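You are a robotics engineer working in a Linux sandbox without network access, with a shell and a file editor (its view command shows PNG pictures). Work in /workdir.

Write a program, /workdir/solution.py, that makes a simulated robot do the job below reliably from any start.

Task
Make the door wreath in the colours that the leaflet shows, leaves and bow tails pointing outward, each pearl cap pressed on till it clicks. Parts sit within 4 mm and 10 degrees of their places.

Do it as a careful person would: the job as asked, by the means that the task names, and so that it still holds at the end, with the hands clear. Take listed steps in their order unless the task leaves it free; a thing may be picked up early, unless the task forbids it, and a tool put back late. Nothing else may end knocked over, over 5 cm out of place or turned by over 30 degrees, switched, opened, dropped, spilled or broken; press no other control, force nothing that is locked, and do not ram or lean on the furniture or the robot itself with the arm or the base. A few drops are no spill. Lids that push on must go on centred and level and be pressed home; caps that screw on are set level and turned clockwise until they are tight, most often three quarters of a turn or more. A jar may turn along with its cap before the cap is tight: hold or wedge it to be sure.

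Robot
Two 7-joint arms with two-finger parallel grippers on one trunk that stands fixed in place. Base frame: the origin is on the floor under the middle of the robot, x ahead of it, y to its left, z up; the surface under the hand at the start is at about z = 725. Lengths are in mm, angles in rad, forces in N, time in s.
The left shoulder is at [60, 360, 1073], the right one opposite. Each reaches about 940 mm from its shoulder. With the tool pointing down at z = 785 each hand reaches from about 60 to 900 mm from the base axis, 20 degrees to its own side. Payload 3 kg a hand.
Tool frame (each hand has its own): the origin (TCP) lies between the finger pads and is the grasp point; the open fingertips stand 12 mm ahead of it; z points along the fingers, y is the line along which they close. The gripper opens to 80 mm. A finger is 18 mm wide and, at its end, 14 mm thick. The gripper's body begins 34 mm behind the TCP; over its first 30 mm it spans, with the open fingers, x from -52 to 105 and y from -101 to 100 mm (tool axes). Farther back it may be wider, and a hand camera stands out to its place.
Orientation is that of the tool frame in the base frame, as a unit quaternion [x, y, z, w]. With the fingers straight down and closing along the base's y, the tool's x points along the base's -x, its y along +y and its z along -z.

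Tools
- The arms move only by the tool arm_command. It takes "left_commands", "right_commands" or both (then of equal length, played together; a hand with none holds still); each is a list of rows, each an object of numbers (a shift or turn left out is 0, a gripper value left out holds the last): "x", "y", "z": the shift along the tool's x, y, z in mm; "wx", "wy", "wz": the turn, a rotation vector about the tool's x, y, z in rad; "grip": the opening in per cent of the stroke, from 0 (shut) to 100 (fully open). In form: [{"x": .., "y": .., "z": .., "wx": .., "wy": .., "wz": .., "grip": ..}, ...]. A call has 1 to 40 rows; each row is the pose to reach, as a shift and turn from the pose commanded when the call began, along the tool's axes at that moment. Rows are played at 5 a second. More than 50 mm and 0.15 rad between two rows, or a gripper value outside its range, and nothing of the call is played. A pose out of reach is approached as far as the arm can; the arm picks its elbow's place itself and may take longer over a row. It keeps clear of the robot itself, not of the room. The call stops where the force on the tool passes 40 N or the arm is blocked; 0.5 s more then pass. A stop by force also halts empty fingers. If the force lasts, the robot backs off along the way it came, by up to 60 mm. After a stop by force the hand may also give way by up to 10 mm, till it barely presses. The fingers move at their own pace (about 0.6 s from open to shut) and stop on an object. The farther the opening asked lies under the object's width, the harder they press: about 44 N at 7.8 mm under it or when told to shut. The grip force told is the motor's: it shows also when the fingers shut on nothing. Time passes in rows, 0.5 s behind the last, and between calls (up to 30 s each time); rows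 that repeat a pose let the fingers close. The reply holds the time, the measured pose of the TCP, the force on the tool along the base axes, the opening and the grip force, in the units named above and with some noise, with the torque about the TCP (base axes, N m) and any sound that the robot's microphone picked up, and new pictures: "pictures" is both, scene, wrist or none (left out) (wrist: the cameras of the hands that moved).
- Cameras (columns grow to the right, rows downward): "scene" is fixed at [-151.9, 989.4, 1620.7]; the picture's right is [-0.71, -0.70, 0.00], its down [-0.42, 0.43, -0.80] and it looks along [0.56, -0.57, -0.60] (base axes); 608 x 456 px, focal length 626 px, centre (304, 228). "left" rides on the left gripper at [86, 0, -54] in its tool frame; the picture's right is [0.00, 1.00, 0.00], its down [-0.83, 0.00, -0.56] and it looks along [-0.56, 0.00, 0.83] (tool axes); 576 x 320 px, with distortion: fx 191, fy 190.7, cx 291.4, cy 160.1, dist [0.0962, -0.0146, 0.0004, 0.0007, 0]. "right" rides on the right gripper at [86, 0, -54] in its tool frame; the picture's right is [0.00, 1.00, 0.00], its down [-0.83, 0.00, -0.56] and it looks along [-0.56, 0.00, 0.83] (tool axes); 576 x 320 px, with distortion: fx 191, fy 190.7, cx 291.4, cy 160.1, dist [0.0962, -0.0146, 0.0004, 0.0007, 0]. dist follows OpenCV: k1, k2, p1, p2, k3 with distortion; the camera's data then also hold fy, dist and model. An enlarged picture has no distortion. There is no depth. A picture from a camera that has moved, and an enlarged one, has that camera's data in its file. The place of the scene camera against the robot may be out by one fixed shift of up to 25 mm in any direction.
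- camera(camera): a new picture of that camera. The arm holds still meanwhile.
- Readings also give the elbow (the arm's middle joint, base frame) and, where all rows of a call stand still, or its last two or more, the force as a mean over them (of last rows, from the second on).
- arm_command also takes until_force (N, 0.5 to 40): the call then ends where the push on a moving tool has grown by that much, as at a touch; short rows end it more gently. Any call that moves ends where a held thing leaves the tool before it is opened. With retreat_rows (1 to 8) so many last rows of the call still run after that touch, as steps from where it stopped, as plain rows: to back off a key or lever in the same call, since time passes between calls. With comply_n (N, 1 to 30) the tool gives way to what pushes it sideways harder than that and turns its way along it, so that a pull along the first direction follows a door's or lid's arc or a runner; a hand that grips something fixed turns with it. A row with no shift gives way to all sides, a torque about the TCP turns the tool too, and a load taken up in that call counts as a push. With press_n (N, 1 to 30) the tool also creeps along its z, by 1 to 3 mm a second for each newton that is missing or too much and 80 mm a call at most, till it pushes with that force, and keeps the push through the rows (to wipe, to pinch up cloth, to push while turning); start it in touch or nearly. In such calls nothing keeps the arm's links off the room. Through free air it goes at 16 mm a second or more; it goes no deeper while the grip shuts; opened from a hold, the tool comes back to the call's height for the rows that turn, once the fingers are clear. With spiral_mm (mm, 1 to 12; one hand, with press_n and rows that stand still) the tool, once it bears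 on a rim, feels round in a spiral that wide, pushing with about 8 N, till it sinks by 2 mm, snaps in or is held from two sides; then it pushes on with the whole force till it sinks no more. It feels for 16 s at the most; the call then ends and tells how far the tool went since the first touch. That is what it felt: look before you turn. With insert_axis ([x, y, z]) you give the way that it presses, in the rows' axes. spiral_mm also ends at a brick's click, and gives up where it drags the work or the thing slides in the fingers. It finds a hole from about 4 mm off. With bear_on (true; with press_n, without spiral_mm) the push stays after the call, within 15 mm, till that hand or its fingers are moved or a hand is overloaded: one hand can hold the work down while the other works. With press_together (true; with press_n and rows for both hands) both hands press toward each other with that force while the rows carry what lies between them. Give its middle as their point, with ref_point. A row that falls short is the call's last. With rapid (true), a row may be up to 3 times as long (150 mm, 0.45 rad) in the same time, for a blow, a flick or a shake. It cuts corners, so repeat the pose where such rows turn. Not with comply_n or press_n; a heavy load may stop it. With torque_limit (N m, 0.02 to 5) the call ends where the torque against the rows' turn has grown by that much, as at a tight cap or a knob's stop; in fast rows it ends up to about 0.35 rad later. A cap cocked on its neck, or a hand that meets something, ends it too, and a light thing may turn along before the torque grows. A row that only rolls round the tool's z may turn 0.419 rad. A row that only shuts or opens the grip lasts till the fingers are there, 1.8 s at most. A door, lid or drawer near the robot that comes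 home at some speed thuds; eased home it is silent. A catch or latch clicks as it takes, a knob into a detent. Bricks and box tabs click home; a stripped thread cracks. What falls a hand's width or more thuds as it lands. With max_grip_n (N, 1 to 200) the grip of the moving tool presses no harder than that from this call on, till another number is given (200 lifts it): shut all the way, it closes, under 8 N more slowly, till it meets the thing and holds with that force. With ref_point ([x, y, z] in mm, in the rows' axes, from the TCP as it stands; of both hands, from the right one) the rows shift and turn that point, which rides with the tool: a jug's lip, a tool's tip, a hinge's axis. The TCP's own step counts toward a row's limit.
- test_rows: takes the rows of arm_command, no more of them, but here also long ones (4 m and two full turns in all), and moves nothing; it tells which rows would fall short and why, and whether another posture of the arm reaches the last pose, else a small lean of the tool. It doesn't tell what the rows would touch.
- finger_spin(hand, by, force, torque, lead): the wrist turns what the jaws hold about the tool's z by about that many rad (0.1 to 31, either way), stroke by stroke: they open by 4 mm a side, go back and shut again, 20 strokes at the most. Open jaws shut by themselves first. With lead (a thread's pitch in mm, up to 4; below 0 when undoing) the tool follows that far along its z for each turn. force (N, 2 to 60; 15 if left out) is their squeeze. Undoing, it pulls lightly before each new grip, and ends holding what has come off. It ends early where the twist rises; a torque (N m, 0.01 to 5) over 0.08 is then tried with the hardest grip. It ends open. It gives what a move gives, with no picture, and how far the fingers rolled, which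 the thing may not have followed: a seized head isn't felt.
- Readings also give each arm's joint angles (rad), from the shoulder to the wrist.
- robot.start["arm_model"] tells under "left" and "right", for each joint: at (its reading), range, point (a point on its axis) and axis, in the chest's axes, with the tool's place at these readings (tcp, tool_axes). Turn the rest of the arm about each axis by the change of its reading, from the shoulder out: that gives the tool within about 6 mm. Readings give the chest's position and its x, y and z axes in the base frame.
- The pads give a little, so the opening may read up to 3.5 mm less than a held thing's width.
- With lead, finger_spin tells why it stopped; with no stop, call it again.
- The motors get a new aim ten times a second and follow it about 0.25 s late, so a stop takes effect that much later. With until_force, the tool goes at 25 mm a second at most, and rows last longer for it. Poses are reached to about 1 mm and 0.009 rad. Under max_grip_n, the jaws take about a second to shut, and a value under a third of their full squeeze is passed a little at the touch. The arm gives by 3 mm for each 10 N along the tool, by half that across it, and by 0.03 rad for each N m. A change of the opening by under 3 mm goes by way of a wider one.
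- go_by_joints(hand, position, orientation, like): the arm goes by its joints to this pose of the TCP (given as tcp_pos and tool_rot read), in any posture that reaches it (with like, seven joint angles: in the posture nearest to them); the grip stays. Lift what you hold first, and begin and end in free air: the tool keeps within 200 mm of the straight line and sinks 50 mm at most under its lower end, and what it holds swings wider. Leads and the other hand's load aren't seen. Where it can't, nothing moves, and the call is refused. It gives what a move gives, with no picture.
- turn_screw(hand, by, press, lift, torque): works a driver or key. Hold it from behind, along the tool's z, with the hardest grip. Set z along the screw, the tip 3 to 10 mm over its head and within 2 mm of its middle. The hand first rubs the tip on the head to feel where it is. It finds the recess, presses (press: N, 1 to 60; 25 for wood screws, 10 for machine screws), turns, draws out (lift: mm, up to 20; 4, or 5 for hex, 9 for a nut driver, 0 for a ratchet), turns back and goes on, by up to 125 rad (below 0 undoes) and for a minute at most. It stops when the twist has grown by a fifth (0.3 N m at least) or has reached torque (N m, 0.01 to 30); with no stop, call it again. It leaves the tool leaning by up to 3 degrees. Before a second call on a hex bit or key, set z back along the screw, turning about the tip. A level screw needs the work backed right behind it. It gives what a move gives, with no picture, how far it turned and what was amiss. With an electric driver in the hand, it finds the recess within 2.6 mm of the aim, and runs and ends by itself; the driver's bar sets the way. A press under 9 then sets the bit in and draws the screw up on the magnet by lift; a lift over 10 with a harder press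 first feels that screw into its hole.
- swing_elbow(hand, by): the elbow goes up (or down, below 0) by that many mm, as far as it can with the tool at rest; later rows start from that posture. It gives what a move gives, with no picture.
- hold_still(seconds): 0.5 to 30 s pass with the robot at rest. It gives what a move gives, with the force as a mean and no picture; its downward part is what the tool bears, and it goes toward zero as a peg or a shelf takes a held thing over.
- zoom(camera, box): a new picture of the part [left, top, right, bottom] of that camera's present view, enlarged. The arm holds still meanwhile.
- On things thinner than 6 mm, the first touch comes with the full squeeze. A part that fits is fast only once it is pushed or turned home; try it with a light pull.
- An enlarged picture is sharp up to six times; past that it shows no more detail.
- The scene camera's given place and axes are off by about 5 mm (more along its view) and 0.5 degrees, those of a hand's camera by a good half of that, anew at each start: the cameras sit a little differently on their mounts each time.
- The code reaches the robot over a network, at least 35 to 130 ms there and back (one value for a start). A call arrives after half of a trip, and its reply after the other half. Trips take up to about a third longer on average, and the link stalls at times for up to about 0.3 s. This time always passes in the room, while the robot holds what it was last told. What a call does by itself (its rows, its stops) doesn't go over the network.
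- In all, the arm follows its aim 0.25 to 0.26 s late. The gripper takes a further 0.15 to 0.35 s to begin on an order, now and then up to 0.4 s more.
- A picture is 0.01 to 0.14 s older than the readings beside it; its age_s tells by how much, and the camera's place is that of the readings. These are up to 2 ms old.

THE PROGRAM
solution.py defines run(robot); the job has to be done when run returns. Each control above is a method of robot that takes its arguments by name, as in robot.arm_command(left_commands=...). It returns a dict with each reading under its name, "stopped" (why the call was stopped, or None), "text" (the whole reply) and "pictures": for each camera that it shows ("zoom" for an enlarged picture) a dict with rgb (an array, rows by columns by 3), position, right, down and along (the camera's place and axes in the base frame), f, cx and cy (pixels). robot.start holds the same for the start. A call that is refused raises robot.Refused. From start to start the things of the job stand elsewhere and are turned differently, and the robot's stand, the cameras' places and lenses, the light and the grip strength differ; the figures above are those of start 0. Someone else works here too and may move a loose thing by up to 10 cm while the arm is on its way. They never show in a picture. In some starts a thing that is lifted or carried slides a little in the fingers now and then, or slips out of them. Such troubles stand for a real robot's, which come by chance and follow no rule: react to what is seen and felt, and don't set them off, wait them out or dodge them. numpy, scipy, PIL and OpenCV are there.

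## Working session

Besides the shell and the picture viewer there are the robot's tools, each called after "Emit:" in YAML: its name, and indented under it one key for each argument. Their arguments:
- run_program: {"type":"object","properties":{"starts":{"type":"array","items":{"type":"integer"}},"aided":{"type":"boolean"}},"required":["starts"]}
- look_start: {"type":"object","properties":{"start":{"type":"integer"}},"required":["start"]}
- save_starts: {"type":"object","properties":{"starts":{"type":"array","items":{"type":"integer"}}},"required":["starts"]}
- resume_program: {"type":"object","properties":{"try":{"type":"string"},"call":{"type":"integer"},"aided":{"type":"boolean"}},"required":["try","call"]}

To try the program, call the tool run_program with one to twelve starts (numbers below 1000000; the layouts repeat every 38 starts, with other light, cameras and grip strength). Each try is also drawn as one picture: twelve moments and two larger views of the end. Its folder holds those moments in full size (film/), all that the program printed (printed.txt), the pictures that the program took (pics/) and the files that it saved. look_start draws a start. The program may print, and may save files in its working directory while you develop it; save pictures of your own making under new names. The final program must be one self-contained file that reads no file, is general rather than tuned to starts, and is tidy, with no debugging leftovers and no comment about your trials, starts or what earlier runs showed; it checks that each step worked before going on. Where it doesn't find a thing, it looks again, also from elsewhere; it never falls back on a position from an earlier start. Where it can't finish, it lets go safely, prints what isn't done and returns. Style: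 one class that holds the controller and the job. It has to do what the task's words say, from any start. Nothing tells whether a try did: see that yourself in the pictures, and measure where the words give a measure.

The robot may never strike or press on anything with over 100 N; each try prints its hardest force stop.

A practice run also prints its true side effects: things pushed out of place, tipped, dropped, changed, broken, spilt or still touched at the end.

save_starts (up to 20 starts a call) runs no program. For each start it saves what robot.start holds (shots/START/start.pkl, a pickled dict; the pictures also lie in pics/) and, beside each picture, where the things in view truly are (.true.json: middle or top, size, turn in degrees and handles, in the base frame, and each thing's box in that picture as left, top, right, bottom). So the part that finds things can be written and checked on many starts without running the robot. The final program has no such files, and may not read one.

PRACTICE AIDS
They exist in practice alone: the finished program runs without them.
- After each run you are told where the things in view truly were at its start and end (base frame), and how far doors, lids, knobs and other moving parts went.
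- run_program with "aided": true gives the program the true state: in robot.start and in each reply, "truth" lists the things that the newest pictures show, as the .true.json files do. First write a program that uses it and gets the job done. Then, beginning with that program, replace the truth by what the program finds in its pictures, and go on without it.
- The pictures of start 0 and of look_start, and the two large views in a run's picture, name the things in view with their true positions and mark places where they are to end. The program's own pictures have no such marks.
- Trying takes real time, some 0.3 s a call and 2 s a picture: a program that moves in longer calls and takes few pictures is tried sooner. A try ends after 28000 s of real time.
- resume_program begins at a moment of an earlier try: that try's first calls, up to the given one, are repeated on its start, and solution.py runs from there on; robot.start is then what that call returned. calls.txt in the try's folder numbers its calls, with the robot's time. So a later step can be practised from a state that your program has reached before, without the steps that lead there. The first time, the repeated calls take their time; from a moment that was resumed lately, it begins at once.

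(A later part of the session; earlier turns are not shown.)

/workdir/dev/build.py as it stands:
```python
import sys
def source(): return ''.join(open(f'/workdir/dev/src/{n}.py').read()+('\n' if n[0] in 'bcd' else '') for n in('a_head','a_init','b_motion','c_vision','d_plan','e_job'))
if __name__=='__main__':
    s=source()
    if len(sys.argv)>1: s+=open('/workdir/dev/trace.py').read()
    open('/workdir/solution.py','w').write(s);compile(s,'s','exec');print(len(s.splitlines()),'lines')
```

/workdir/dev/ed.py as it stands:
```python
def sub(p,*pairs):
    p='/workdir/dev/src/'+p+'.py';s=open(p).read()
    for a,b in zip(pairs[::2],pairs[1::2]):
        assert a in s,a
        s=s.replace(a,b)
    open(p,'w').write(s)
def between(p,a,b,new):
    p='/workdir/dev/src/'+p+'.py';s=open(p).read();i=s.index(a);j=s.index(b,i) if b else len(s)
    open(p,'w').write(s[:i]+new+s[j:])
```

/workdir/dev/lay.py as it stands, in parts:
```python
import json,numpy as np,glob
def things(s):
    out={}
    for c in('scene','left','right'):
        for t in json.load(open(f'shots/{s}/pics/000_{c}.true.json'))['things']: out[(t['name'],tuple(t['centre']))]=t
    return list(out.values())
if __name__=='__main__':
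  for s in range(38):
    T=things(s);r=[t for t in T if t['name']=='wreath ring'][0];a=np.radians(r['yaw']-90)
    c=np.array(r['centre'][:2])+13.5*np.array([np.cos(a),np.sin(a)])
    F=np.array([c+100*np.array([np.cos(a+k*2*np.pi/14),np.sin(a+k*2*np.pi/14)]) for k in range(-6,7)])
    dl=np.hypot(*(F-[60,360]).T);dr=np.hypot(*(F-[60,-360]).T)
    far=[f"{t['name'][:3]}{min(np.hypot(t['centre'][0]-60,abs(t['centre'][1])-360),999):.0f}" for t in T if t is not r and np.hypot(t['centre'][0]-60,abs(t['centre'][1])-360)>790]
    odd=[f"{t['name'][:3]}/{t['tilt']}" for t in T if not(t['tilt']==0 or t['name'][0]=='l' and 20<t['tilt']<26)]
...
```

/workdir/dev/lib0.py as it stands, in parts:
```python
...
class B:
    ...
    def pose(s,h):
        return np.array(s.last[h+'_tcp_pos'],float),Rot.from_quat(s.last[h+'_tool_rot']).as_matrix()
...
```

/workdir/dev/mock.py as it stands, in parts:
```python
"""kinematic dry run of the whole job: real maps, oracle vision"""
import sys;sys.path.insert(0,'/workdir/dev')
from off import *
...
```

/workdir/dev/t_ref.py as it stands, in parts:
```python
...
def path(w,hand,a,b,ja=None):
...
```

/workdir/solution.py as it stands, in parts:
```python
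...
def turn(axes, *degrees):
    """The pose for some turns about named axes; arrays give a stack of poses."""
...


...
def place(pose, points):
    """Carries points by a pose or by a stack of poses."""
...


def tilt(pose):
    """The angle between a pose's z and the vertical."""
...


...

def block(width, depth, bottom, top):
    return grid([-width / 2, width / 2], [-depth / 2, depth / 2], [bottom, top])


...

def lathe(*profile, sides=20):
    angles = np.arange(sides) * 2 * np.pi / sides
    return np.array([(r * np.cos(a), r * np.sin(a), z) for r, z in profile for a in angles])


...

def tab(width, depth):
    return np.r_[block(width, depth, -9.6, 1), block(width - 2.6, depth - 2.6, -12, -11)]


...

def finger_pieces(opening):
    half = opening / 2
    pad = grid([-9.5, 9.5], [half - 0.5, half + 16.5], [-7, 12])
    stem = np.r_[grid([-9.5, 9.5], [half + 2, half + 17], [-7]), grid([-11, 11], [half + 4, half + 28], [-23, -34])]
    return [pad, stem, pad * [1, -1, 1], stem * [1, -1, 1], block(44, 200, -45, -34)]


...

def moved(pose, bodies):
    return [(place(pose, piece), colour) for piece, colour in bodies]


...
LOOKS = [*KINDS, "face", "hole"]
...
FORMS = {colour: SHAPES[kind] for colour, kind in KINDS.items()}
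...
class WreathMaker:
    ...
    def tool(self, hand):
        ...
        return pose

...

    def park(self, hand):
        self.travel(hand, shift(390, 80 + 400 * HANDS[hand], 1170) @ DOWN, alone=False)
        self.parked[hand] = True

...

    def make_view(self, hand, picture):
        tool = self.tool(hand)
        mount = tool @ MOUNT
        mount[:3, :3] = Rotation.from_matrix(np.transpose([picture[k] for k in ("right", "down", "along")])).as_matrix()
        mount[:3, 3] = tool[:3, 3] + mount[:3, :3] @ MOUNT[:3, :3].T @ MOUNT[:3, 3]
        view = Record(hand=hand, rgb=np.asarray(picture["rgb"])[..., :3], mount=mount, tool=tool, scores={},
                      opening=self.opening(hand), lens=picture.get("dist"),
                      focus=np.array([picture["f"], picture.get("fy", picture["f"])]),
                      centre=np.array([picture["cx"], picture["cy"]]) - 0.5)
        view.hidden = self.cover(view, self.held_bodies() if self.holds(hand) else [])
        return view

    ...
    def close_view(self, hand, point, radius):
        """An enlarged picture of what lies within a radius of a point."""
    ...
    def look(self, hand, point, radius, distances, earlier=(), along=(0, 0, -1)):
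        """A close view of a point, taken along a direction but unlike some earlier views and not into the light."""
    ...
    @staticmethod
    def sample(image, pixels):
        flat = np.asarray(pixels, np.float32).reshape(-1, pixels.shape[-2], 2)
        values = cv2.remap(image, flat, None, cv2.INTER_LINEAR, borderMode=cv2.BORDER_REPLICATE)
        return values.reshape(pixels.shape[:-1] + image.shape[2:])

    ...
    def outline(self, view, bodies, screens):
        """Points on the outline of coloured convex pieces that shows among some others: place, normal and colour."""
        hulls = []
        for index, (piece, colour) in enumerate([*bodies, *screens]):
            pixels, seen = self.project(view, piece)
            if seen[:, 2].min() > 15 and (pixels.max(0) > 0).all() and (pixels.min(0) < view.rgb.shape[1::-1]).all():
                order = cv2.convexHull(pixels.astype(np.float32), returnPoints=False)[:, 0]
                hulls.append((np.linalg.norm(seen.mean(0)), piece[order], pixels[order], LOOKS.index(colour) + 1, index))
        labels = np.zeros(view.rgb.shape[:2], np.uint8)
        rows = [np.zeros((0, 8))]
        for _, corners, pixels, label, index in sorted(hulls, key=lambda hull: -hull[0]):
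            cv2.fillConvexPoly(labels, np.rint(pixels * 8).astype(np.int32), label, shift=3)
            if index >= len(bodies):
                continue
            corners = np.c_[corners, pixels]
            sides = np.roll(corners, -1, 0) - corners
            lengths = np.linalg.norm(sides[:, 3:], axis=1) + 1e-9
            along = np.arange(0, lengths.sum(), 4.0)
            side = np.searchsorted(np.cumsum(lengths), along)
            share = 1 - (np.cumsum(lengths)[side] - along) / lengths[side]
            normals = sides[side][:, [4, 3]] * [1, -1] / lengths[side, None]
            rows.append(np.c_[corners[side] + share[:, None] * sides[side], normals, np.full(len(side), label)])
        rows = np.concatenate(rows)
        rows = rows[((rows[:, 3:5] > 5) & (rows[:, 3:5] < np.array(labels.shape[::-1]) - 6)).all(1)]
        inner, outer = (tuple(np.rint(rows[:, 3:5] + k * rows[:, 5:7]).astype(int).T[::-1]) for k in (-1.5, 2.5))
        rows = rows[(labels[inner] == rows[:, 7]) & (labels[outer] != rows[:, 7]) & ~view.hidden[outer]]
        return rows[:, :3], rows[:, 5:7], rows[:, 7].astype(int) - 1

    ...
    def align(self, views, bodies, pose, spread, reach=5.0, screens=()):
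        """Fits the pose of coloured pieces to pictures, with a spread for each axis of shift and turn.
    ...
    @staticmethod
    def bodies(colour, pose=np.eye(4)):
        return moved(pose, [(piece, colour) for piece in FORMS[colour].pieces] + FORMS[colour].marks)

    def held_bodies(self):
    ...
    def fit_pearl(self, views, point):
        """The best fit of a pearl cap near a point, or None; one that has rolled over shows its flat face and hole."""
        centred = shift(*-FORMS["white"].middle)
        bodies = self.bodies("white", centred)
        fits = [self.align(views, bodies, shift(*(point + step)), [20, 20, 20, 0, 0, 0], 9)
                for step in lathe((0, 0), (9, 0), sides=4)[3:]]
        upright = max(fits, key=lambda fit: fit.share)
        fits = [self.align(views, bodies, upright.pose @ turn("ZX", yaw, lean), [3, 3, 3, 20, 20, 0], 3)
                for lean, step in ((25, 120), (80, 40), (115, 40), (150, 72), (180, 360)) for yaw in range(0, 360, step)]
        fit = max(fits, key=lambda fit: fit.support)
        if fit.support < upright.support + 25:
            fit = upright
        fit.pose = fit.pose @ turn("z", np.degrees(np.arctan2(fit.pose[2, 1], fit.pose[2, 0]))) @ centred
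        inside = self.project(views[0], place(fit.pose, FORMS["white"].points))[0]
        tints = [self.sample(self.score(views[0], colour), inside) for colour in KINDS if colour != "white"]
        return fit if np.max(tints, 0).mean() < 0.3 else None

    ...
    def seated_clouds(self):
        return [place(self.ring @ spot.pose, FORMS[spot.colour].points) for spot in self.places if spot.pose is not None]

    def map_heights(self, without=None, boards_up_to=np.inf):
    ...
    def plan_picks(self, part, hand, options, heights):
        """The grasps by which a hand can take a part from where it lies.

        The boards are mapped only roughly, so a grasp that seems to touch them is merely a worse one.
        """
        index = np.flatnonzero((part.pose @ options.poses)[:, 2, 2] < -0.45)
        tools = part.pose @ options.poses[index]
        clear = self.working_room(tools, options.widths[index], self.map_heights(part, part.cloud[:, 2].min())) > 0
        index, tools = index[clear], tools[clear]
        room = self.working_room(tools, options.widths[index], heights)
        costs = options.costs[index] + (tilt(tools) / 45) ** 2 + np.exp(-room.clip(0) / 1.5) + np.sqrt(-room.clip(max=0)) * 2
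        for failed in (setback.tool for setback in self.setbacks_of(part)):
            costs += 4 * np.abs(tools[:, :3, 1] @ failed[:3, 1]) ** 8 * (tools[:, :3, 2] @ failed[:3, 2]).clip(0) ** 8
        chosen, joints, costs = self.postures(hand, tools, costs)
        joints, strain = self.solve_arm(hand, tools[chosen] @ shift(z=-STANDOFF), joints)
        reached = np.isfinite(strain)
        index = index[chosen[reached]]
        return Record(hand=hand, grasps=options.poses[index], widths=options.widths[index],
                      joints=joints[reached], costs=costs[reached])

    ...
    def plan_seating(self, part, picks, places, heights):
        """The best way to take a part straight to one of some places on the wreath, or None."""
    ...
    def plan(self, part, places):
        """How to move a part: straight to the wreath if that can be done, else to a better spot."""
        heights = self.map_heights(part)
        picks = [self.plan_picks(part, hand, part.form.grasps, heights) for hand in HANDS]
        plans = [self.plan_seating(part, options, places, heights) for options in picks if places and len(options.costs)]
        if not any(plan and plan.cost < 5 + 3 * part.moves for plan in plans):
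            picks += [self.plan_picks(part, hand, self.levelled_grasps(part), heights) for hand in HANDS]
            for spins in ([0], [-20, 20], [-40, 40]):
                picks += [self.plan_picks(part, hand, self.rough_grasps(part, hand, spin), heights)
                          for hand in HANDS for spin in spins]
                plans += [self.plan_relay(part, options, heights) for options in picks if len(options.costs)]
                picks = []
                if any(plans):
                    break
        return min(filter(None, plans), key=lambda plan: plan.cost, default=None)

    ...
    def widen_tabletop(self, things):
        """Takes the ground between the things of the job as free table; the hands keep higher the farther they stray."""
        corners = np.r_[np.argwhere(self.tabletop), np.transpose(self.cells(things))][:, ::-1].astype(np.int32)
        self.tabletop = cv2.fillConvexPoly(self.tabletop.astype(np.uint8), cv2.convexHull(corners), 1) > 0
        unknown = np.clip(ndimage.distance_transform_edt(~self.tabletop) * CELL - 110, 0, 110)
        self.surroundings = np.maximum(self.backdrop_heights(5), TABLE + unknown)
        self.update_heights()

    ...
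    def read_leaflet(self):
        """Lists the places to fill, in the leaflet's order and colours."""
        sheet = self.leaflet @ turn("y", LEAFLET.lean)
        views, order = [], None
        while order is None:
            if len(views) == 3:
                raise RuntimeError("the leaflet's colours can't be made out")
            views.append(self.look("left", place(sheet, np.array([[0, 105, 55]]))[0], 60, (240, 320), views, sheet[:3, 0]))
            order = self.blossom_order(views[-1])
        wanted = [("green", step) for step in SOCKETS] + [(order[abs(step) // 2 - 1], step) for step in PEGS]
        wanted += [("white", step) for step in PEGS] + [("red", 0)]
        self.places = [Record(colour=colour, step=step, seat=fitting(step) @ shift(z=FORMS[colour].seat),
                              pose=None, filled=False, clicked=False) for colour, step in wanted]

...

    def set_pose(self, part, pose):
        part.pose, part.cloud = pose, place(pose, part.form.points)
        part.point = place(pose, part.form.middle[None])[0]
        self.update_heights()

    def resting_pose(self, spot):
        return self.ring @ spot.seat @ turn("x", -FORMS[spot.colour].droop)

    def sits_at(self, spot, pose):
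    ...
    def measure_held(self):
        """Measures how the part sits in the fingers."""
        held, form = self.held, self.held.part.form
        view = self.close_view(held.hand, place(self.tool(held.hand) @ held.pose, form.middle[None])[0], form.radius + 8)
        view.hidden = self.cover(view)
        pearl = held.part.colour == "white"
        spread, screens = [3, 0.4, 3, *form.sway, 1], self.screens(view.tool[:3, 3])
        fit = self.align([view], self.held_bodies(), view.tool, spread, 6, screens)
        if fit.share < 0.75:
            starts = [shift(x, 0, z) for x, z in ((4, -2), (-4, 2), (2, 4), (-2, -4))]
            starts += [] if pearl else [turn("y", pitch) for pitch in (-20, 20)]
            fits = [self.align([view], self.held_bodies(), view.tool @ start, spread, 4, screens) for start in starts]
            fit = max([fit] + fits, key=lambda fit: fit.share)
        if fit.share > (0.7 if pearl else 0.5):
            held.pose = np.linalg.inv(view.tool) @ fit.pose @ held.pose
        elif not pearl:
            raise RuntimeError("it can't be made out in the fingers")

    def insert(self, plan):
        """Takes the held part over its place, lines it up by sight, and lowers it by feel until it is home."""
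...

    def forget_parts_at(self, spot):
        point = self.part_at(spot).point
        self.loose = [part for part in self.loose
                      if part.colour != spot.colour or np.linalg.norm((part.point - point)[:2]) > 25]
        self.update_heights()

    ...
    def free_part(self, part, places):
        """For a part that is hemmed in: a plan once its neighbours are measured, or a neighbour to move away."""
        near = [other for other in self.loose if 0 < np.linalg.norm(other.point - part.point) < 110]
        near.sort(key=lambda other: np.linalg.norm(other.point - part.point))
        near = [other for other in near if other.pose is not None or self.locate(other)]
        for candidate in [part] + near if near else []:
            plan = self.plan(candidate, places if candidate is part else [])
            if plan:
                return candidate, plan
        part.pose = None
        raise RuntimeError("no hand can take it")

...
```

```bash
cd /workdir; cat > /tmp/tidy.py <<'E'
import sys;sys.path.insert(0,'/workdir/dev')
from ed import *
sub('c_vision',
'''                hulls.append((np.linalg.norm(seen.mean(0)), piece[order], pixels[order], LOOKS.index(colour) + 1, index))
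''','''                distance = np.linalg.norm(seen.mean(0))
                hulls.append((distance, piece[order], pixels[order], LOOKS.index(colour) + 1, index))
''',
'''        fits = [self.align(views, bodies, upright.pose @ turn("ZX", yaw, lean), [3, 3, 3, 20, 20, 0], 3)
                for lean, step in ((25, 120), (80, 40), (115, 40), (150, 72), (180, 360)) for yaw in range(0, 360, step)]
''','''        fits = [self.align(views, bodies, upright.pose @ turn("ZX", yaw, lean), [3, 3, 3, 20, 20, 0], 3)
                for lean, step in ((25, 120), (80, 40), (115, 40), (150, 72), (180, 360))
                for yaw in range(0, 360, step)]
''',
'''    def sample(image, pixels):
''','''    def sample(image, pixels):
        """An image's values at fractional pixels."""
''',
'''    def bodies(colour, pose=np.eye(4)):
''','''    def bodies(colour, pose=np.eye(4)):
        """The coloured convex pieces of a part in a pose."""
''')
sub('d_plan',
'''        return [place(self.ring @ spot.pose, FORMS[spot.colour].points) for spot in self.places if spot.pose is not None]
''','''        """The points of each part that sits on the wreath."""
        return [place(self.ring @ spot.pose, FORMS[spot.colour].points)
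                for spot in self.places if spot.pose is not None]
''',
'''        costs = options.costs[index] + (tilt(tools) / 45) ** 2 + np.exp(-room.clip(0) / 1.5) + np.sqrt(-room.clip(max=0)) * 2
''','''        costs = options.costs[index] + (tilt(tools) / 45) ** 2
        costs += np.exp(-room.clip(0) / 1.5) + 2 * np.sqrt(-room.clip(max=0))
''',
'''        plans = [self.plan_seating(part, options, places, heights) for options in picks if places and len(options.costs)]
''','''        plans = [self.plan_seating(part, options, places, heights)
                 for options in picks if places and len(options.costs)]
''')
sub('e_job',
'''"""Takes the ground between the things of the job as free table; the hands keep higher the farther they stray."""''',
'''"""Takes the ground between the job's things as free table; the hands keep higher the farther they stray."""''',
'''        views, order = [], None
''','''        panel = place(sheet, np.array([[0, 105, 55]]))[0]
        views, order = [], None
''',
'''self.look("left", place(sheet, np.array([[0, 105, 55]]))[0], 60, (240, 320), views, sheet[:3, 0])''',
'''self.look("left", panel, 60, (240, 320), views, sheet[:3, 0])''',
'''        view = self.close_view(held.hand, place(self.tool(held.hand) @ held.pose, form.middle[None])[0], form.radius + 8)
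''','''        middle = place(self.tool(held.hand) @ held.pose, form.middle[None])[0]
        view = self.close_view(held.hand, middle, form.radius + 8)
''',
'''        for candidate in [part] + near if near else []:
''','''        for candidate in ([part, *near] if near else []):
''',
'''    def resting_pose(self, spot):
''','''    def resting_pose(self, spot):
        """The pose in which a part comes to rest in its place."""
''',
'''    def forget_parts_at(self, spot):
''','''    def forget_parts_at(self, spot):
        """Strikes what lies at a place off the list of loose parts."""
''',
'''    def set_pose(self, part, pose):
''','''    def set_pose(self, part, pose):
        """Enters a loose part's pose in the map."""
''')
sub('b_motion',
'''    def make_view(self, hand, picture):
''','''    def make_view(self, hand, picture):
        """A picture with its lens, its camera's place on the hand, and what the fingers hide in it."""
''',
'''    def park(self, hand):
''','''    def park(self, hand):
        """Takes a hand up and to its own side."""
''')
sub('a_head',
'''def block(width, depth, bottom, top):
''','''def block(width, depth, bottom, top):
    """The corners of a box round the z axis."""
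''',
'''def lathe(*profile, sides=20):
''','''def lathe(*profile, sides=20):
    """Points on circles round the z axis, each given as (radius, height)."""
''',
'''def tab(width, depth):
''','''def tab(width, depth):
    """The chamfered tab under a part that goes into a socket."""
''',
'''def finger_pieces(opening):
''','''def finger_pieces(opening):
    """The convex pieces of the gripper that its camera sees."""
''',
'''def moved(pose, bodies):
''','''def moved(pose, bodies):
    """Carries coloured pieces by a pose."""
''')
E
python /tmp/tidy.py; python dev/build.py; awk 'length>120' solution.py | wc -l; time (python dev/mock.py 5 & python dev/mock.py 30; wait)
```

```text
1671 lines
0
The wreath is done.
5 rss299 legs 147 20s 
The wreath is done.
30 rss297 legs 146 21s g:rR(7.0)
real	0m25.582s
user	0m47.264s
sys	0m0.866s
```

Emit:
run_program:
  starts: [300,301,302,303,304,305,306,307,308,309,310]

```text
start 300: the program ran to its end; ended at 1882 s after 1168 calls; force stops 0; side effects: none; picture: runs/026_start300/film.png
truly, at the start (base frame, mm): wreath ring middle [637.0, 133.0, 741.0], turned -86.0 degrees; pink blossom middle [421.0, 514.0, 733.0], turned -156.0 degrees; leaf sprig middle [569.0, -50.0, 737.0], turned 120.0 degrees; yellow blossom middle [573.0, 528.0, 741.0], turned 156.0 degrees; leaf sprig middle [802.0, -100.0, 733.0], turned 12.0 degrees; purple blossom middle [696.0, 343.0, 741.0], turned -63.0 degrees; leaf sprig middle [857.0, -233.0, 733.0], turned 160.0 degrees; purple blossom middle [447.0, 381.0, 733.0], turned 25.0 degrees; leaf sprig middle [719.0, -325.0, 746.0], turned 44.0 degrees; yellow blossom middle [841.0, 607.0, 733.0], turned 13.0 degrees; leaf sprig middle [554.0, -309.0, 737.0], turned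 11.0 degrees; pink blossom middle [606.0, 316.0, 741.0], turned -90.0 degrees; leaf sprig middle [683.0, -213.0, 741.0], turned 51.0 degrees; ribbon bow middle [558.0, -202.0, 748.0], turned 136.0 degrees; pearl cap middle [568.0, 460.0, 742.0], turned 82.0 degrees; pearl cap middle [646.0, 592.0, 734.0], turned 5.0 degrees
truly, at the end (base frame, mm): wreath ring middle [635.0, 130.0, 741.0], turned -87.0 degrees; pink blossom middle [564.0, 48.0, 747.0], turned 176.0 degrees; leaf sprig middle [518.0, 72.0, 752.0], turned 119.0 degrees; yellow blossom middle [637.0, 229.0, 747.0], turned 140.0 degrees; leaf sprig middle [588.0, 244.0, 752.0], turned 16.0 degrees; purple blossom middle [709.0, 179.0, 747.0], turned -91.0 degrees; leaf sprig middle [700.0, 42.0, 752.0], turned -138.0 degrees; purple blossom middle [714.0, 92.0, 747.0], turned 38.0 degrees; leaf sprig middle [689.0, 227.0, 752.0], turned -35.0 degrees; yellow blossom middle [649.0, 35.0, 747.0], turned -14.0 degrees; leaf sprig middle [602.0, 13.0, 752.0], turned 171.0 degrees; pink blossom middle [554.0, 204.0, 747.0], turned -108.0 degrees; leaf sprig middle [512.0, 175.0, 752.0], turned 68.0 degrees; ribbon bow middle [505.0, 123.0, 754.0], turned -87.0 degrees; pearl cap middle [564.0, 48.0, 759.0], turned 56.0 degrees; pearl cap middle [715.0, 223.0, 734.0], turned -69.0 degrees
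green leaf: it slipped in the fingers
green leaf: it slipped in the fingers
yellow blossom: it isn't where it was
yellow blossom: it isn't where it was
white pearl: it slipped in the fingers
white pearl: it isn't where it was
white pearl: it isn't where it was
white pearl: no hand can take it
white pearl: no hand can take it
white pearl: no hand can take it
white pearl: no hand can take it
white pearl: no hand can take it
white pearl: no hand can take it
white pearl: no hand can take it
white pearl: no hand can take it
white pearl: no hand can take it
white pearl: no hand can take it
white pearl: no hand can take it
white pearl: no hand can take it
white pearl: no hand can take it
white pearl: no hand can take it
white pearl: no hand can take it
white pearl: no hand can take it
white pearl: no hand can take it
white pearl: no hand can take it
white pearl: no hand can take it
white pearl: no hand can take it
white pearl: no hand can take it
white pearl: no hand can take it
Not done: white pearl

start 301: the program ran to its end; ended at 1190 s after 717 calls; force stops 0; side effects: none; picture: runs/026_start301/film.png
truly, at the start (base frame, mm): wreath ring middle [728.0, 111.0, 741.0], turned -89.0 degrees; pink blossom middle [439.0, 583.0, 733.0], turned -74.0 degrees; leaf sprig middle [887.0, -201.0, 733.0], turned -163.0 degrees; yellow blossom middle [605.0, 410.0, 741.0], turned 89.0 degrees; leaf sprig middle [421.0, -3.0, 733.0], turned -126.0 degrees; purple blossom middle [814.0, 303.0, 741.0], turned 8.0 degrees; leaf sprig middle [688.0, -430.0, 733.0], turned 136.0 degrees; purple blossom middle [462.0, 430.0, 733.0], turned -41.0 degrees; leaf sprig middle [608.0, -68.0, 740.0], turned 178.0 degrees; yellow blossom middle [762.0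, 434.0, 741.0], turned 17.0 degrees; leaf sprig middle [784.0, -352.0, 741.0], turned -66.0 degrees; pink blossom middle [804.0, 516.0, 741.0], turned -3.0 degrees; leaf sprig middle [814.0, -238.0, 737.0], turned 79.0 degrees; ribbon bow middle [827.0, -90.0, 748.0], turned 147.0 degrees; pearl cap middle [885.0, 348.0, 734.0], turned 126.0 degrees; pearl cap middle [509.0, 512.0, 734.0], turned 173.0 degrees
truly, at the end (base frame, mm): wreath ring middle [726.0, 112.0, 741.0], turned -89.0 degrees; pink blossom middle [648.0, 188.0, 747.0], turned -110.0 degrees; leaf sprig middle [689.0, -4.0, 752.0], turned 169.0 degrees; yellow blossom middle [733.0, 210.0, 747.0], turned 79.0 degrees; leaf sprig middle [784.0, 207.0, 752.0], turned -37.0 degrees; purple blossom middle [802.0, 157.0, 747.0], turned -33.0 degrees; leaf sprig middle [684.0, 227.0, 752.0], turned 14.0 degrees; purple blossom middle [804.0, 72.0, 747.0], turned -145.0 degrees; leaf sprig middle [788.0, 21.0, 752.0], turned -140.0 degrees; yellow blossom middle [737.0, 16.0, 747.0], turned -15.0 degrees; leaf sprig middle [605.0, 161.0, 752.0], turned 65.0 degrees; pink blossom middle [652.0, 33.0, 747.0], turned -67.0 degrees; leaf sprig middle [607.0, 58.0, 752.0], turned 117.0 degrees; ribbon bow middle [596.0, 109.0, 754.0], turned -89.0 degrees; pearl cap middle [737.0, 15.0, 759.0], turned 151.0 degrees; pearl cap middle [648.0, 189.0, 759.0], turned 152.0 degrees
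The wreath is done.

start 302: the program ran to its end; ended at 1387 s after 878 calls; force stops 0; side effects: none; picture: runs/026_start302/film.png
truly, at the start (base frame, mm): wreath ring middle [660.0, 130.0, 741.0], turned -92.0 degrees; pink blossom middle [499.0, 462.0, 735.0], turned -126.0 degrees; leaf sprig middle [533.0, -36.0, 733.0], turned 72.0 degrees; yellow blossom middle [623.0, 402.0, 741.0], turned -141.0 degrees; leaf sprig middle [565.0, -129.0, 741.0], turned 153.0 degrees; purple blossom middle [723.0, 313.0, 741.0], turned -14.0 degrees; leaf sprig middle [382.0, -80.0, 733.0], turned -23.0 degrees; purple blossom middle [548.0, 583.0, 737.0], turned 176.0 degrees; leaf sprig middle [750.0, -40.0, 740.0], turned 169.0 degrees; yellow blossom middle [399.0, 208.0, 733.0], turned 121.0 degrees; leaf sprig middle [433.0, 12.0, 733.0], turned 106.0 degrees; pink blossom middle [883.0, 464.0, 733.0], turned -135.0 degrees; leaf sprig middle [862.0, -346.0, 733.0], turned 46.0 degrees; ribbon bow middle [826.0, -149.0, 740.0], turned 152.0 degrees; pearl cap middle [496.0, 192.0, 734.0], turned -74.0 degrees; pearl cap middle [550.0, 666.0, 734.0], turned -39.0 degrees
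truly, at the end (base frame, mm): wreath ring middle [656.0, 131.0, 741.0], turned -91.0 degrees; pink blossom middle [582.0, 211.0, 747.0], turned -113.0 degrees; leaf sprig middle [535.0, 83.0, 752.0], turned 114.0 degrees; yellow blossom middle [667.0, 228.0, 747.0], turned -164.0 degrees; leaf sprig middle [715.0, 37.0, 752.0], turned -143.0 degrees; purple blossom middle [734.0, 172.0, 747.0], turned -35.0 degrees; leaf sprig middle [619.0, 248.0, 752.0], turned 11.0 degrees; purple blossom middle [732.0, 86.0, 747.0], turned 93.0 degrees; leaf sprig middle [719.0, 223.0, 752.0], turned -40.0 degrees; yellow blossom middle [663.0, 33.0, 747.0], turned 101.0 degrees; leaf sprig middle [537.0, 186.0, 752.0], turned 63.0 degrees; pink blossom middle [579.0, 55.0, 747.0], turned -130.0 degrees; leaf sprig middle [614.0, 17.0, 752.0], turned 166.0 degrees; ribbon bow middle [526.0, 134.0, 754.0], turned -91.0 degrees; pearl cap middle [663.0, 34.0, 759.0], turned -25.0 degrees; pearl cap middle [583.0, 211.0, 759.0], turned -88.0 degrees
purple blossom: it slipped in the fingers
purple blossom: it slipped in the fingers
white pearl: it slipped in the fingers
The wreath is done.

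start 303: the program ran to its end; ended at 1017 s after 635 calls; force stops 0; side effects: none; picture: runs/026_start303/film.png
truly, at the start (base frame, mm): wreath ring middle [467.0, 139.0, 741.0], turned 90.0 degrees; pink blossom middle [455.0, 595.0, 733.0], turned 119.0 degrees; leaf sprig middle [519.0, -275.0, 735.0], turned -20.0 degrees; yellow blossom middle [570.0, 457.0, 741.0], turned -2.0 degrees; leaf sprig middle [538.0, -224.0, 741.0], turned -114.0 degrees; purple blossom middle [642.0, 562.0, 741.0], turned 68.0 degrees; leaf sprig middle [596.0, -304.0, 741.0], turned -158.0 degrees; purple blossom middle [660.0, 461.0, 741.0], turned 48.0 degrees; leaf sprig middle [835.0, -161.0, 733.0], turned 47.0 degrees; yellow blossom middle [854.0, 440.0, 733.0], turned -27.0 degrees; leaf sprig middle [594.0, -45.0, 737.0], turned -169.0 degrees; pink blossom middle [595.0, 316.0, 741.0], turned -34.0 degrees; leaf sprig middle [725.0, -363.0, 733.0], turned -69.0 degrees; ribbon bow middle [771.0, -15.0, 740.0], turned 131.0 degrees; pearl cap middle [392.0, 386.0, 734.0], turned -140.0 degrees; pearl cap middle [421.0, 443.0, 734.0], turned 28.0 degrees
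truly, at the end (base frame, mm): wreath ring middle [466.0, 142.0, 741.0], turned 90.0 degrees; pink blossom middle [542.0, 64.0, 747.0], turned 9.0 degrees; leaf sprig middle [505.0, 257.0, 752.0], turned -13.0 degrees; yellow blossom middle [458.0, 43.0, 747.0], turned -43.0 degrees; leaf sprig middle [586.0, 193.0, 752.0], turned -64.0 degrees; purple blossom middle [389.0, 184.0, 747.0], turned 35.0 degrees; leaf sprig middle [586.0, 90.0, 752.0], turned -115.0 degrees; purple blossom middle [389.0, 98.0, 747.0], turned 25.0 degrees; leaf sprig middle [405.0, 234.0, 752.0], turned 39.0 degrees; yellow blossom middle [457.0, 238.0, 747.0], turned -137.0 degrees; leaf sprig middle [506.0, 26.0, 752.0], turned -167.0 degrees; pink blossom middle [541.0, 220.0, 747.0], turned -68.0 degrees; leaf sprig middle [406.0, 48.0, 752.0], turned 142.0 degrees; ribbon bow middle [596.0, 142.0, 754.0], turned 90.0 degrees; pearl cap middle [457.0, 239.0, 759.0], turned -90.0 degrees; pearl cap middle [542.0, 63.0, 759.0], turned 23.0 degrees
The wreath is done.

start 304: the program ran to its end; ended at 1090 s after 639 calls; force stops 0; side effects: none; picture: runs/026_start304/film.png
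truly, at the start (base frame, mm): wreath ring middle [665.0, 36.0, 741.0], turned -89.0 degrees; pink blossom middle [663.0, 359.0, 741.0], turned 85.0 degrees; leaf sprig middle [554.0, -128.0, 733.0], turned 66.0 degrees; yellow blossom middle [456.0, 236.0, 733.0], turned 31.0 degrees; leaf sprig middle [571.0, -260.0, 741.0], turned -62.0 degrees; purple blossom middle [458.0, 355.0, 733.0], turned 108.0 degrees; leaf sprig middle [418.0, -132.0, 733.0], turned -138.0 degrees; purple blossom middle [834.0, 407.0, 733.0], turned -173.0 degrees; leaf sprig middle [463.0, 10.0, 733.0], turned 64.0 degrees; yellow blossom middle [675.0, 524.0, 733.0], turned -4.0 degrees; leaf sprig middle [473.0, -312.0, 733.0], turned -161.0 degrees; pink blossom middle [462.0, 128.0, 733.0], turned 78.0 degrees; leaf sprig middle [616.0, -470.0, 733.0], turned 6.0 degrees; ribbon bow middle [769.0, -459.0, 740.0], turned -179.0 degrees; pearl cap middle [554.0, 569.0, 734.0], turned -44.0 degrees; pearl cap middle [599.0, 528.0, 734.0], turned 24.0 degrees
truly, at the end (base frame, mm): wreath ring middle [662.0, 34.0, 741.0], turned -89.0 degrees; pink blossom middle [585.0, 111.0, 747.0], turned 70.0 degrees; leaf sprig middle [543.0, -19.0, 752.0], turned 117.0 degrees; yellow blossom middle [673.0, -63.0, 747.0], turned 44.0 degrees; leaf sprig middle [620.0, 150.0, 752.0], turned 14.0 degrees; purple blossom middle [738.0, 80.0, 747.0], turned 87.0 degrees; leaf sprig middle [725.0, -56.0, 752.0], turned -140.0 degrees; purple blossom middle [740.0, -7.0, 747.0], turned 155.0 degrees; leaf sprig middle [541.0, 84.0, 752.0], turned 65.0 degrees; yellow blossom middle [670.0, 132.0, 747.0], turned 18.0 degrees; leaf sprig middle [624.0, -81.0, 752.0], turned 168.0 degrees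; pink blossom middle [588.0, -45.0, 747.0], turned 52.0 degrees; leaf sprig middle [721.0, 128.0, 752.0], turned -38.0 degrees; ribbon bow middle [533.0, 32.0, 754.0], turned -89.0 degrees; pearl cap middle [585.0, 112.0, 759.0], turned -91.0 degrees; pearl cap middle [738.0, 80.0, 759.0], turned -14.0 degrees
The wreath is done.

start 305: the program ran to its end; ended at 1061 s after 646 calls; force stops 0; side effects: none; picture: runs/026_start305/film.png
truly, at the start (base frame, mm): wreath ring middle [643.0, 135.0, 741.0], turned -90.0 degrees; pink blossom middle [483.0, 364.0, 733.0], turned 39.0 degrees; leaf sprig middle [795.0, -119.0, 736.0], turned -115.0 degrees; yellow blossom middle [714.0, 409.0, 741.0], turned 80.0 degrees; leaf sprig middle [388.0, -51.0, 733.0], turned -22.0 degrees; purple blossom middle [385.0, 489.0, 733.0], turned -156.0 degrees; leaf sprig middle [882.0, -287.0, 733.0], turned -10.0 degrees; purple blossom middle [686.0, 527.0, 741.0], turned 93.0 degrees; leaf sprig middle [559.0, -112.0, 741.0], turned -114.0 degrees; yellow blossom middle [775.0, 561.0, 741.0], turned -30.0 degrees; leaf sprig middle [753.0, -47.0, 737.0], turned 149.0 degrees; pink blossom middle [797.0, 382.0, 735.0], turned 110.0 degrees; leaf sprig middle [717.0, -279.0, 746.0], turned -83.0 degrees; ribbon bow middle [731.0, -200.0, 748.0], turned -36.0 degrees; pearl cap middle [580.0, 519.0, 742.0], turned -54.0 degrees; pearl cap middle [543.0, 473.0, 742.0], turned 19.0 degrees
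truly, at the end (base frame, mm): wreath ring middle [639.0, 136.0, 741.0], turned -89.0 degrees; pink blossom middle [564.0, 57.0, 747.0], turned -8.0 degrees; leaf sprig middle [698.0, 231.0, 752.0], turned -38.0 degrees; yellow blossom middle [649.0, 40.0, 747.0], turned 45.0 degrees; leaf sprig middle [598.0, 252.0, 752.0], turned 14.0 degrees; purple blossom middle [716.0, 95.0, 747.0], turned 96.0 degrees; leaf sprig middle [520.0, 84.0, 752.0], turned 116.0 degrees; purple blossom middle [715.0, 182.0, 747.0], turned 86.0 degrees; leaf sprig middle [701.0, 45.0, 752.0], turned -141.0 degrees; yellow blossom middle [646.0, 235.0, 747.0], turned -43.0 degrees; leaf sprig middle [601.0, 21.0, 752.0], turned 168.0 degrees; pink blossom middle [563.0, 214.0, 747.0], turned 129.0 degrees; leaf sprig middle [518.0, 187.0, 752.0], turned 65.0 degrees; ribbon bow middle [509.0, 135.0, 754.0], turned -89.0 degrees; pearl cap middle [716.0, 95.0, 759.0], turned -119.0 degrees; pearl cap middle [715.0, 181.0, 759.0], turned 0.0 degrees
purple blossom: it isn't where it was
The wreath is done.

start 306: the program ran to its end; ended at 1075 s after 633 calls; force stops 0; side effects: none; picture: runs/026_start306/film.png
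truly, at the start (base frame, mm): wreath ring middle [654.0, 126.0, 741.0], turned -177.0 degrees; pink blossom middle [392.0, 429.0, 733.0], turned 155.0 degrees; leaf sprig middle [464.0, 28.0, 733.0], turned -130.0 degrees; yellow blossom middle [620.0, 679.0, 733.0], turned 57.0 degrees; leaf sprig middle [584.0, -315.0, 739.0], turned -136.0 degrees; purple blossom middle [755.0, 392.0, 741.0], turned -169.0 degrees; leaf sprig middle [894.0, -243.0, 733.0], turned 46.0 degrees; purple blossom middle [700.0, 526.0, 741.0], turned 83.0 degrees; leaf sprig middle [543.0, -214.0, 741.0], turned 167.0 degrees; yellow blossom middle [374.0, 231.0, 733.0], turned -81.0 degrees; leaf sprig middle [549.0, -94.0, 741.0], turned -98.0 degrees; pink blossom middle [469.0, 130.0, 733.0], turned 115.0 degrees; leaf sprig middle [719.0, -150.0, 741.0], turned 66.0 degrees; ribbon bow middle [623.0, -167.0, 748.0], turned 74.0 degrees; pearl cap middle [465.0, 542.0, 734.0], turned 37.0 degrees; pearl cap middle [857.0, 520.0, 734.0], turned -8.0 degrees
truly, at the end (base frame, mm): wreath ring middle [651.0, 126.0, 741.0], turned -177.0 degrees; pink blossom middle [725.0, 207.0, 747.0], turned 162.0 degrees; leaf sprig middle [747.0, 71.0, 752.0], turned -126.0 degrees; yellow blossom middle [749.0, 123.0, 747.0], turned -10.0 degrees; leaf sprig middle [696.0, 249.0, 752.0], turned -23.0 degrees; purple blossom middle [700.0, 52.0, 747.0], turned 178.0 degrees; leaf sprig middle [594.0, 244.0, 752.0], turned 29.0 degrees; purple blossom middle [612.0, 47.0, 747.0], turned 68.0 degrees; leaf sprig middle [562.0, 61.0, 752.0], turned 132.0 degrees; yellow blossom middle [555.0, 112.0, 747.0], turned -104.0 degrees; leaf sprig middle [765.0, 173.0, 752.0], turned -74.0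 degrees; pink blossom middle [570.0, 199.0, 747.0], turned 144.0 degrees; leaf sprig middle [534.0, 160.0, 752.0], turned 80.0 degrees; ribbon bow middle [644.0, 256.0, 754.0], turned -177.0 degrees; pearl cap middle [569.0, 198.0, 759.0], turned 0.0 degrees; pearl cap middle [612.0, 48.0, 759.0], turned -78.0 degrees
The wreath is done.

start 307: the program ran to its end; ended at 1513 s after 914 calls; force stops 0; side effects: none; picture: runs/026_start307/film.png
truly, at the start (base frame, mm): wreath ring middle [683.0, 84.0, 741.0], turned 179.0 degrees; pink blossom middle [636.0, 396.0, 741.0], turned 30.0 degrees; leaf sprig middle [505.0, -280.0, 733.0], turned 174.0 degrees; yellow blossom middle [783.0, 288.0, 739.0], turned 43.0 degrees; leaf sprig middle [848.0, -158.0, 733.0], turned 0.0 degrees; purple blossom middle [393.0, 265.0, 733.0], turned 42.0 degrees; leaf sprig middle [858.0, -359.0, 733.0], turned 139.0 degrees; purple blossom middle [366.0, 511.0, 733.0], turned 177.0 degrees; leaf sprig middle [434.0, 25.0, 733.0], turned -65.0 degrees; yellow blossom middle [663.0, 606.0, 733.0], turned 100.0 degrees; leaf sprig middle [359.0, -114.0, 733.0], turned 124.0 degrees; pink blossom middle [613.0, 269.0, 741.0], turned 6.0 degrees; leaf sprig middle [640.0, -193.0, 748.0], turned 15.0 degrees; ribbon bow middle [494.0, -106.0, 740.0], turned -88.0 degrees; pearl cap middle [460.0, 267.0, 734.0], turned 60.0 degrees; pearl cap middle [692.0, 542.0, 734.0], turned -142.0 degrees
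truly, at the end (base frame, mm): wreath ring middle [680.0, 82.0, 741.0], turned 179.0 degrees; pink blossom middle [761.0, 156.0, 747.0], turned -22.0 degrees; leaf sprig middle [587.0, 23.0, 752.0], turned 128.0 degrees; yellow blossom middle [779.0, 71.0, 747.0], turned -11.0 degrees; leaf sprig middle [632.0, 203.0, 752.0], turned 25.0 degrees; purple blossom middle [723.0, 5.0, 747.0], turned -5.0 degrees; leaf sprig middle [566.0, 123.0, 752.0], turned 76.0 degrees; purple blossom middle [636.0, 6.0, 747.0], turned -177.0 degrees; leaf sprig middle [734.0, 201.0, 752.0], turned -27.0 degrees; yellow blossom middle [583.0, 75.0, 747.0], turned -168.0 degrees; leaf sprig middle [773.0, 20.0, 752.0], turned -129.0 degrees; pink blossom middle [604.0, 158.0, 747.0], turned -39.0 degrees; leaf sprig middle [797.0, 120.0, 752.0], turned -78.0 degrees; ribbon bow middle [683.0, 212.0, 754.0], turned 179.0 degrees; pearl cap middle [636.0, 6.0, 759.0], turned 30.0 degrees; pearl cap middle [760.0, 156.0, 759.0], turned -180.0 degrees
green leaf: the fingers met something on the way in
yellow blossom: it slipped in the fingers
yellow blossom: it slipped in the fingers
purple blossom: it isn't where it was
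purple blossom: it slipped in the fingers
The wreath is done.

start 308: the program ran to its end; ended at 1210 s after 743 calls; force stops 0; side effects: none; picture: runs/026_start308/film.png
truly, at the start (base frame, mm): wreath ring middle [664.0, 23.0, 741.0], turned -94.0 degrees; pink blossom middle [658.0, 448.0, 741.0], turned -130.0 degrees; leaf sprig middle [652.0, -343.0, 748.0], turned -165.0 degrees; yellow blossom middle [639.0, 290.0, 741.0], turned -42.0 degrees; leaf sprig middle [782.0, -277.0, 736.0], turned 29.0 degrees; purple blossom middle [378.0, 249.0, 733.0], turned 172.0 degrees; leaf sprig middle [554.0, -333.0, 741.0], turned 147.0 degrees; purple blossom middle [746.0, 234.0, 741.0], turned 26.0 degrees; leaf sprig middle [505.0, -198.0, 736.0], turned 130.0 degrees; yellow blossom middle [749.0, 438.0, 741.0], turned -22.0 degrees; leaf sprig middle [832.0, -386.0, 733.0], turned 148.0 degrees; pink blossom middle [414.0, 390.0, 733.0], turned 56.0 degrees; leaf sprig middle [802.0, -170.0, 734.0], turned 19.0 degrees; ribbon bow middle [393.0, 40.0, 740.0], turned -105.0 degrees; pearl cap middle [665.0, 216.0, 742.0], turned -47.0 degrees; pearl cap middle [529.0, 186.0, 734.0], turned 158.0 degrees
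truly, at the end (base frame, mm): wreath ring middle [574.0, -17.0, 741.0], turned -94.0 degrees; pink blossom middle [493.0, -89.0, 747.0], turned 168.0 degrees; leaf sprig middle [640.0, 72.0, 752.0], turned -43.0 degrees; yellow blossom middle [589.0, 80.0, 747.0], turned -47.0 degrees; leaf sprig middle [457.0, 43.0, 752.0], turned 60.0 degrees; purple blossom middle [647.0, -65.0, 747.0], turned 150.0 degrees; leaf sprig middle [627.0, -113.0, 752.0], turned -145.0 degrees; purple blossom middle [653.0, 22.0, 747.0], turned 21.0 degrees; leaf sprig middle [526.0, -129.0, 752.0], turned 163.0 degrees; yellow blossom middle [575.0, -114.0, 747.0], turned -21.0 degrees; leaf sprig middle [450.0, -60.0, 752.0], turned 112.0 degrees; pink blossom middle [504.0, 67.0, 747.0], turned 4.0 degrees; leaf sprig middle [542.0, 101.0, 752.0], turned 9.0 degrees; ribbon bow middle [444.0, -7.0, 754.0], turned -94.0 degrees; pearl cap middle [647.0, -65.0, 759.0], turned -56.0 degrees; pearl cap middle [576.0, -114.0, 759.0], turned 97.0 degrees
getting ready: the ring doesn't look as expected
The wreath is done.

start 309: the program ran to its end; ended at 1207 s after 743 calls; force stops 0; side effects: none; picture: runs/026_start309/film.png
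truly, at the start (base frame, mm): wreath ring middle [663.0, 33.0, 741.0], turned -89.0 degrees; pink blossom middle [759.0, 461.0, 741.0], turned 40.0 degrees; leaf sprig middle [727.0, -213.0, 741.0], turned 91.0 degrees; yellow blossom middle [420.0, 330.0, 733.0], turned -93.0 degrees; leaf sprig middle [588.0, -242.0, 741.0], turned 106.0 degrees; purple blossom middle [425.0, 216.0, 733.0], turned -25.0 degrees; leaf sprig middle [698.0, -333.0, 741.0], turned -7.0 degrees; purple blossom middle [519.0, 473.0, 741.0], turned -73.0 degrees; leaf sprig middle [473.0, 30.0, 733.0], turned -40.0 degrees; yellow blossom middle [685.0, 258.0, 741.0], turned -54.0 degrees; leaf sprig middle [557.0, -497.0, 733.0], turned 156.0 degrees; pink blossom middle [622.0, 487.0, 739.0], turned -141.0 degrees; leaf sprig middle [537.0, -378.0, 737.0], turned -41.0 degrees; ribbon bow middle [466.0, -108.0, 740.0], turned -158.0 degrees; pearl cap middle [430.0, 436.0, 734.0], turned 50.0 degrees; pearl cap middle [760.0, 217.0, 742.0], turned -92.0 degrees
truly, at the end (base frame, mm): wreath ring middle [698.0, 75.0, 741.0], turned -91.0 degrees; pink blossom middle [624.0, 155.0, 747.0], turned 8.0 degrees; leaf sprig middle [577.0, 26.0, 752.0], turned 115.0 degrees; yellow blossom middle [706.0, -22.0, 747.0], turned -138.0 degrees; leaf sprig middle [657.0, -39.0, 752.0], turned 167.0 degrees; purple blossom middle [775.0, 118.0, 747.0], turned -35.0 degrees; leaf sprig middle [578.0, 128.0, 752.0], turned 64.0 degrees; purple blossom middle [775.0, 32.0, 747.0], turned -26.0 degrees; leaf sprig middle [759.0, 168.0, 752.0], turned -39.0 degrees; yellow blossom middle [708.0, 174.0, 747.0], turned -44.0 degrees; leaf sprig middle [660.0, 192.0, 752.0], turned 12.0 degrees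; pink blossom middle [622.0, -1.0, 747.0], turned 111.0 degrees; leaf sprig middle [758.0, -17.0, 752.0], turned -142.0 degrees; ribbon bow middle [568.0, 77.0, 754.0], turned -91.0 degrees; pearl cap middle [621.0, -1.0, 759.0], turned 22.0 degrees; pearl cap middle [706.0, -22.0, 759.0], turned -167.0 degrees
getting ready: the ring doesn't look as expected
The wreath is done.

start 310: the program ran to its end; ended at 1070 s after 653 calls; force stops 0; side effects: none; picture: runs/026_start310/film.png
truly, at the start (base frame, mm): wreath ring middle [489.0, 89.0, 741.0], turned 73.0 degrees; pink blossom middle [835.0, 534.0, 738.0], turned -172.0 degrees; leaf sprig middle [839.0, -283.0, 735.0], turned 5.0 degrees; yellow blossom middle [495.0, 415.0, 733.0], turned 21.0 degrees; leaf sprig middle [539.0, -151.0, 733.0], turned 83.0 degrees; purple blossom middle [700.0, 90.0, 733.0], turned 92.0 degrees; leaf sprig middle [702.0, -381.0, 735.0], turned -74.0 degrees; purple blossom middle [799.0, 614.0, 733.0], turned -77.0 degrees; leaf sprig middle [829.0, -130.0, 739.0], turned -28.0 degrees; yellow blossom middle [759.0, 358.0, 741.0], turned -105.0 degrees; leaf sprig middle [721.0, -231.0, 741.0], turned 70.0 degrees; pink blossom middle [500.0, 505.0, 733.0], turned -107.0 degrees; leaf sprig middle [590.0, -164.0, 741.0], turned -83.0 degrees; ribbon bow middle [771.0, -36.0, 740.0], turned 11.0 degrees; pearl cap middle [803.0, 460.0, 742.0], turned 27.0 degrees; pearl cap middle [688.0, 592.0, 734.0], turned -66.0 degrees
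truly, at the end (base frame, mm): wreath ring middle [486.0, 94.0, 741.0], turned 72.0 degrees; pink blossom middle [535.0, -5.0, 747.0], turned -10.0 degrees; leaf sprig middle [489.0, -29.0, 752.0], turned 175.0 degrees; yellow blossom middle [506.0, 189.0, 747.0], turned -35.0 degrees; leaf sprig middle [400.0, 23.0, 752.0], turned 124.0 degrees; purple blossom middle [400.0, 75.0, 747.0], turned 68.0 degrees; leaf sprig middle [585.0, 8.0, 752.0], turned -133.0 degrees; purple blossom middle [426.0, 158.0, 747.0], turned -103.0 degrees; leaf sprig middle [558.0, 191.0, 752.0], turned -30.0 degrees; yellow blossom middle [448.0, 3.0, 747.0], turned -120.0 degrees; leaf sprig middle [456.0, 199.0, 752.0], turned 21.0 degrees; pink blossom middle [582.0, 144.0, 747.0], turned -147.0 degrees; leaf sprig middle [616.0, 105.0, 752.0], turned -82.0 degrees; ribbon bow middle [609.0, 54.0, 754.0], turned 72.0 degrees; pearl cap middle [534.0, -4.0, 759.0], turned 10.0 degrees; pearl cap middle [426.0, 157.0, 759.0], turned -146.0 degrees
purple blossom: it isn't where it was
The wreath is done.
```

```bash
cd /workdir; cp solution.py dev/sol026.py; cp -r dev/src dev/src_026; ls runs/026_start300/pics | wc -l; ls runs/026_start300/pics | tail -30; ls runs/026_start300/film; grep -n -i -E "left the tool|thud|slip" runs/026_start300/calls.txt | head; sed -n 1,5p runs/026_start300/calls.txt | cut -c1-300
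```

```text
618
953_right.json
953_right.png
956_right.json
956_right.png
960_right.json
960_right.png
965_zoom.json
965_zoom.png
969_zoom.json
969_zoom.png
972_zoom.json
972_zoom.png
975_left.json
975_left.png
978_left.json
978_left.png
981_left.json
981_left.png
984_left.json
984_left.png
987_left.json
987_left.png
990_left.json
990_left.png
993_left.json
993_left.png
996_left.json
996_left.png
999_left.json
999_left.png
00_0s.png
01_46s.png
02_99s.png
03_183s.png
04_287s.png
05_441s.png
06_642s.png
07_797s.png
08_987s.png
09_1283s.png
10_1584s.png
11_1882s.png
1 1.8 s go_by_joints
2 3.7 s go_by_joints
3 4.8 s hold_still
4 4.9 s camera
5 7.3 s go_by_joints
```

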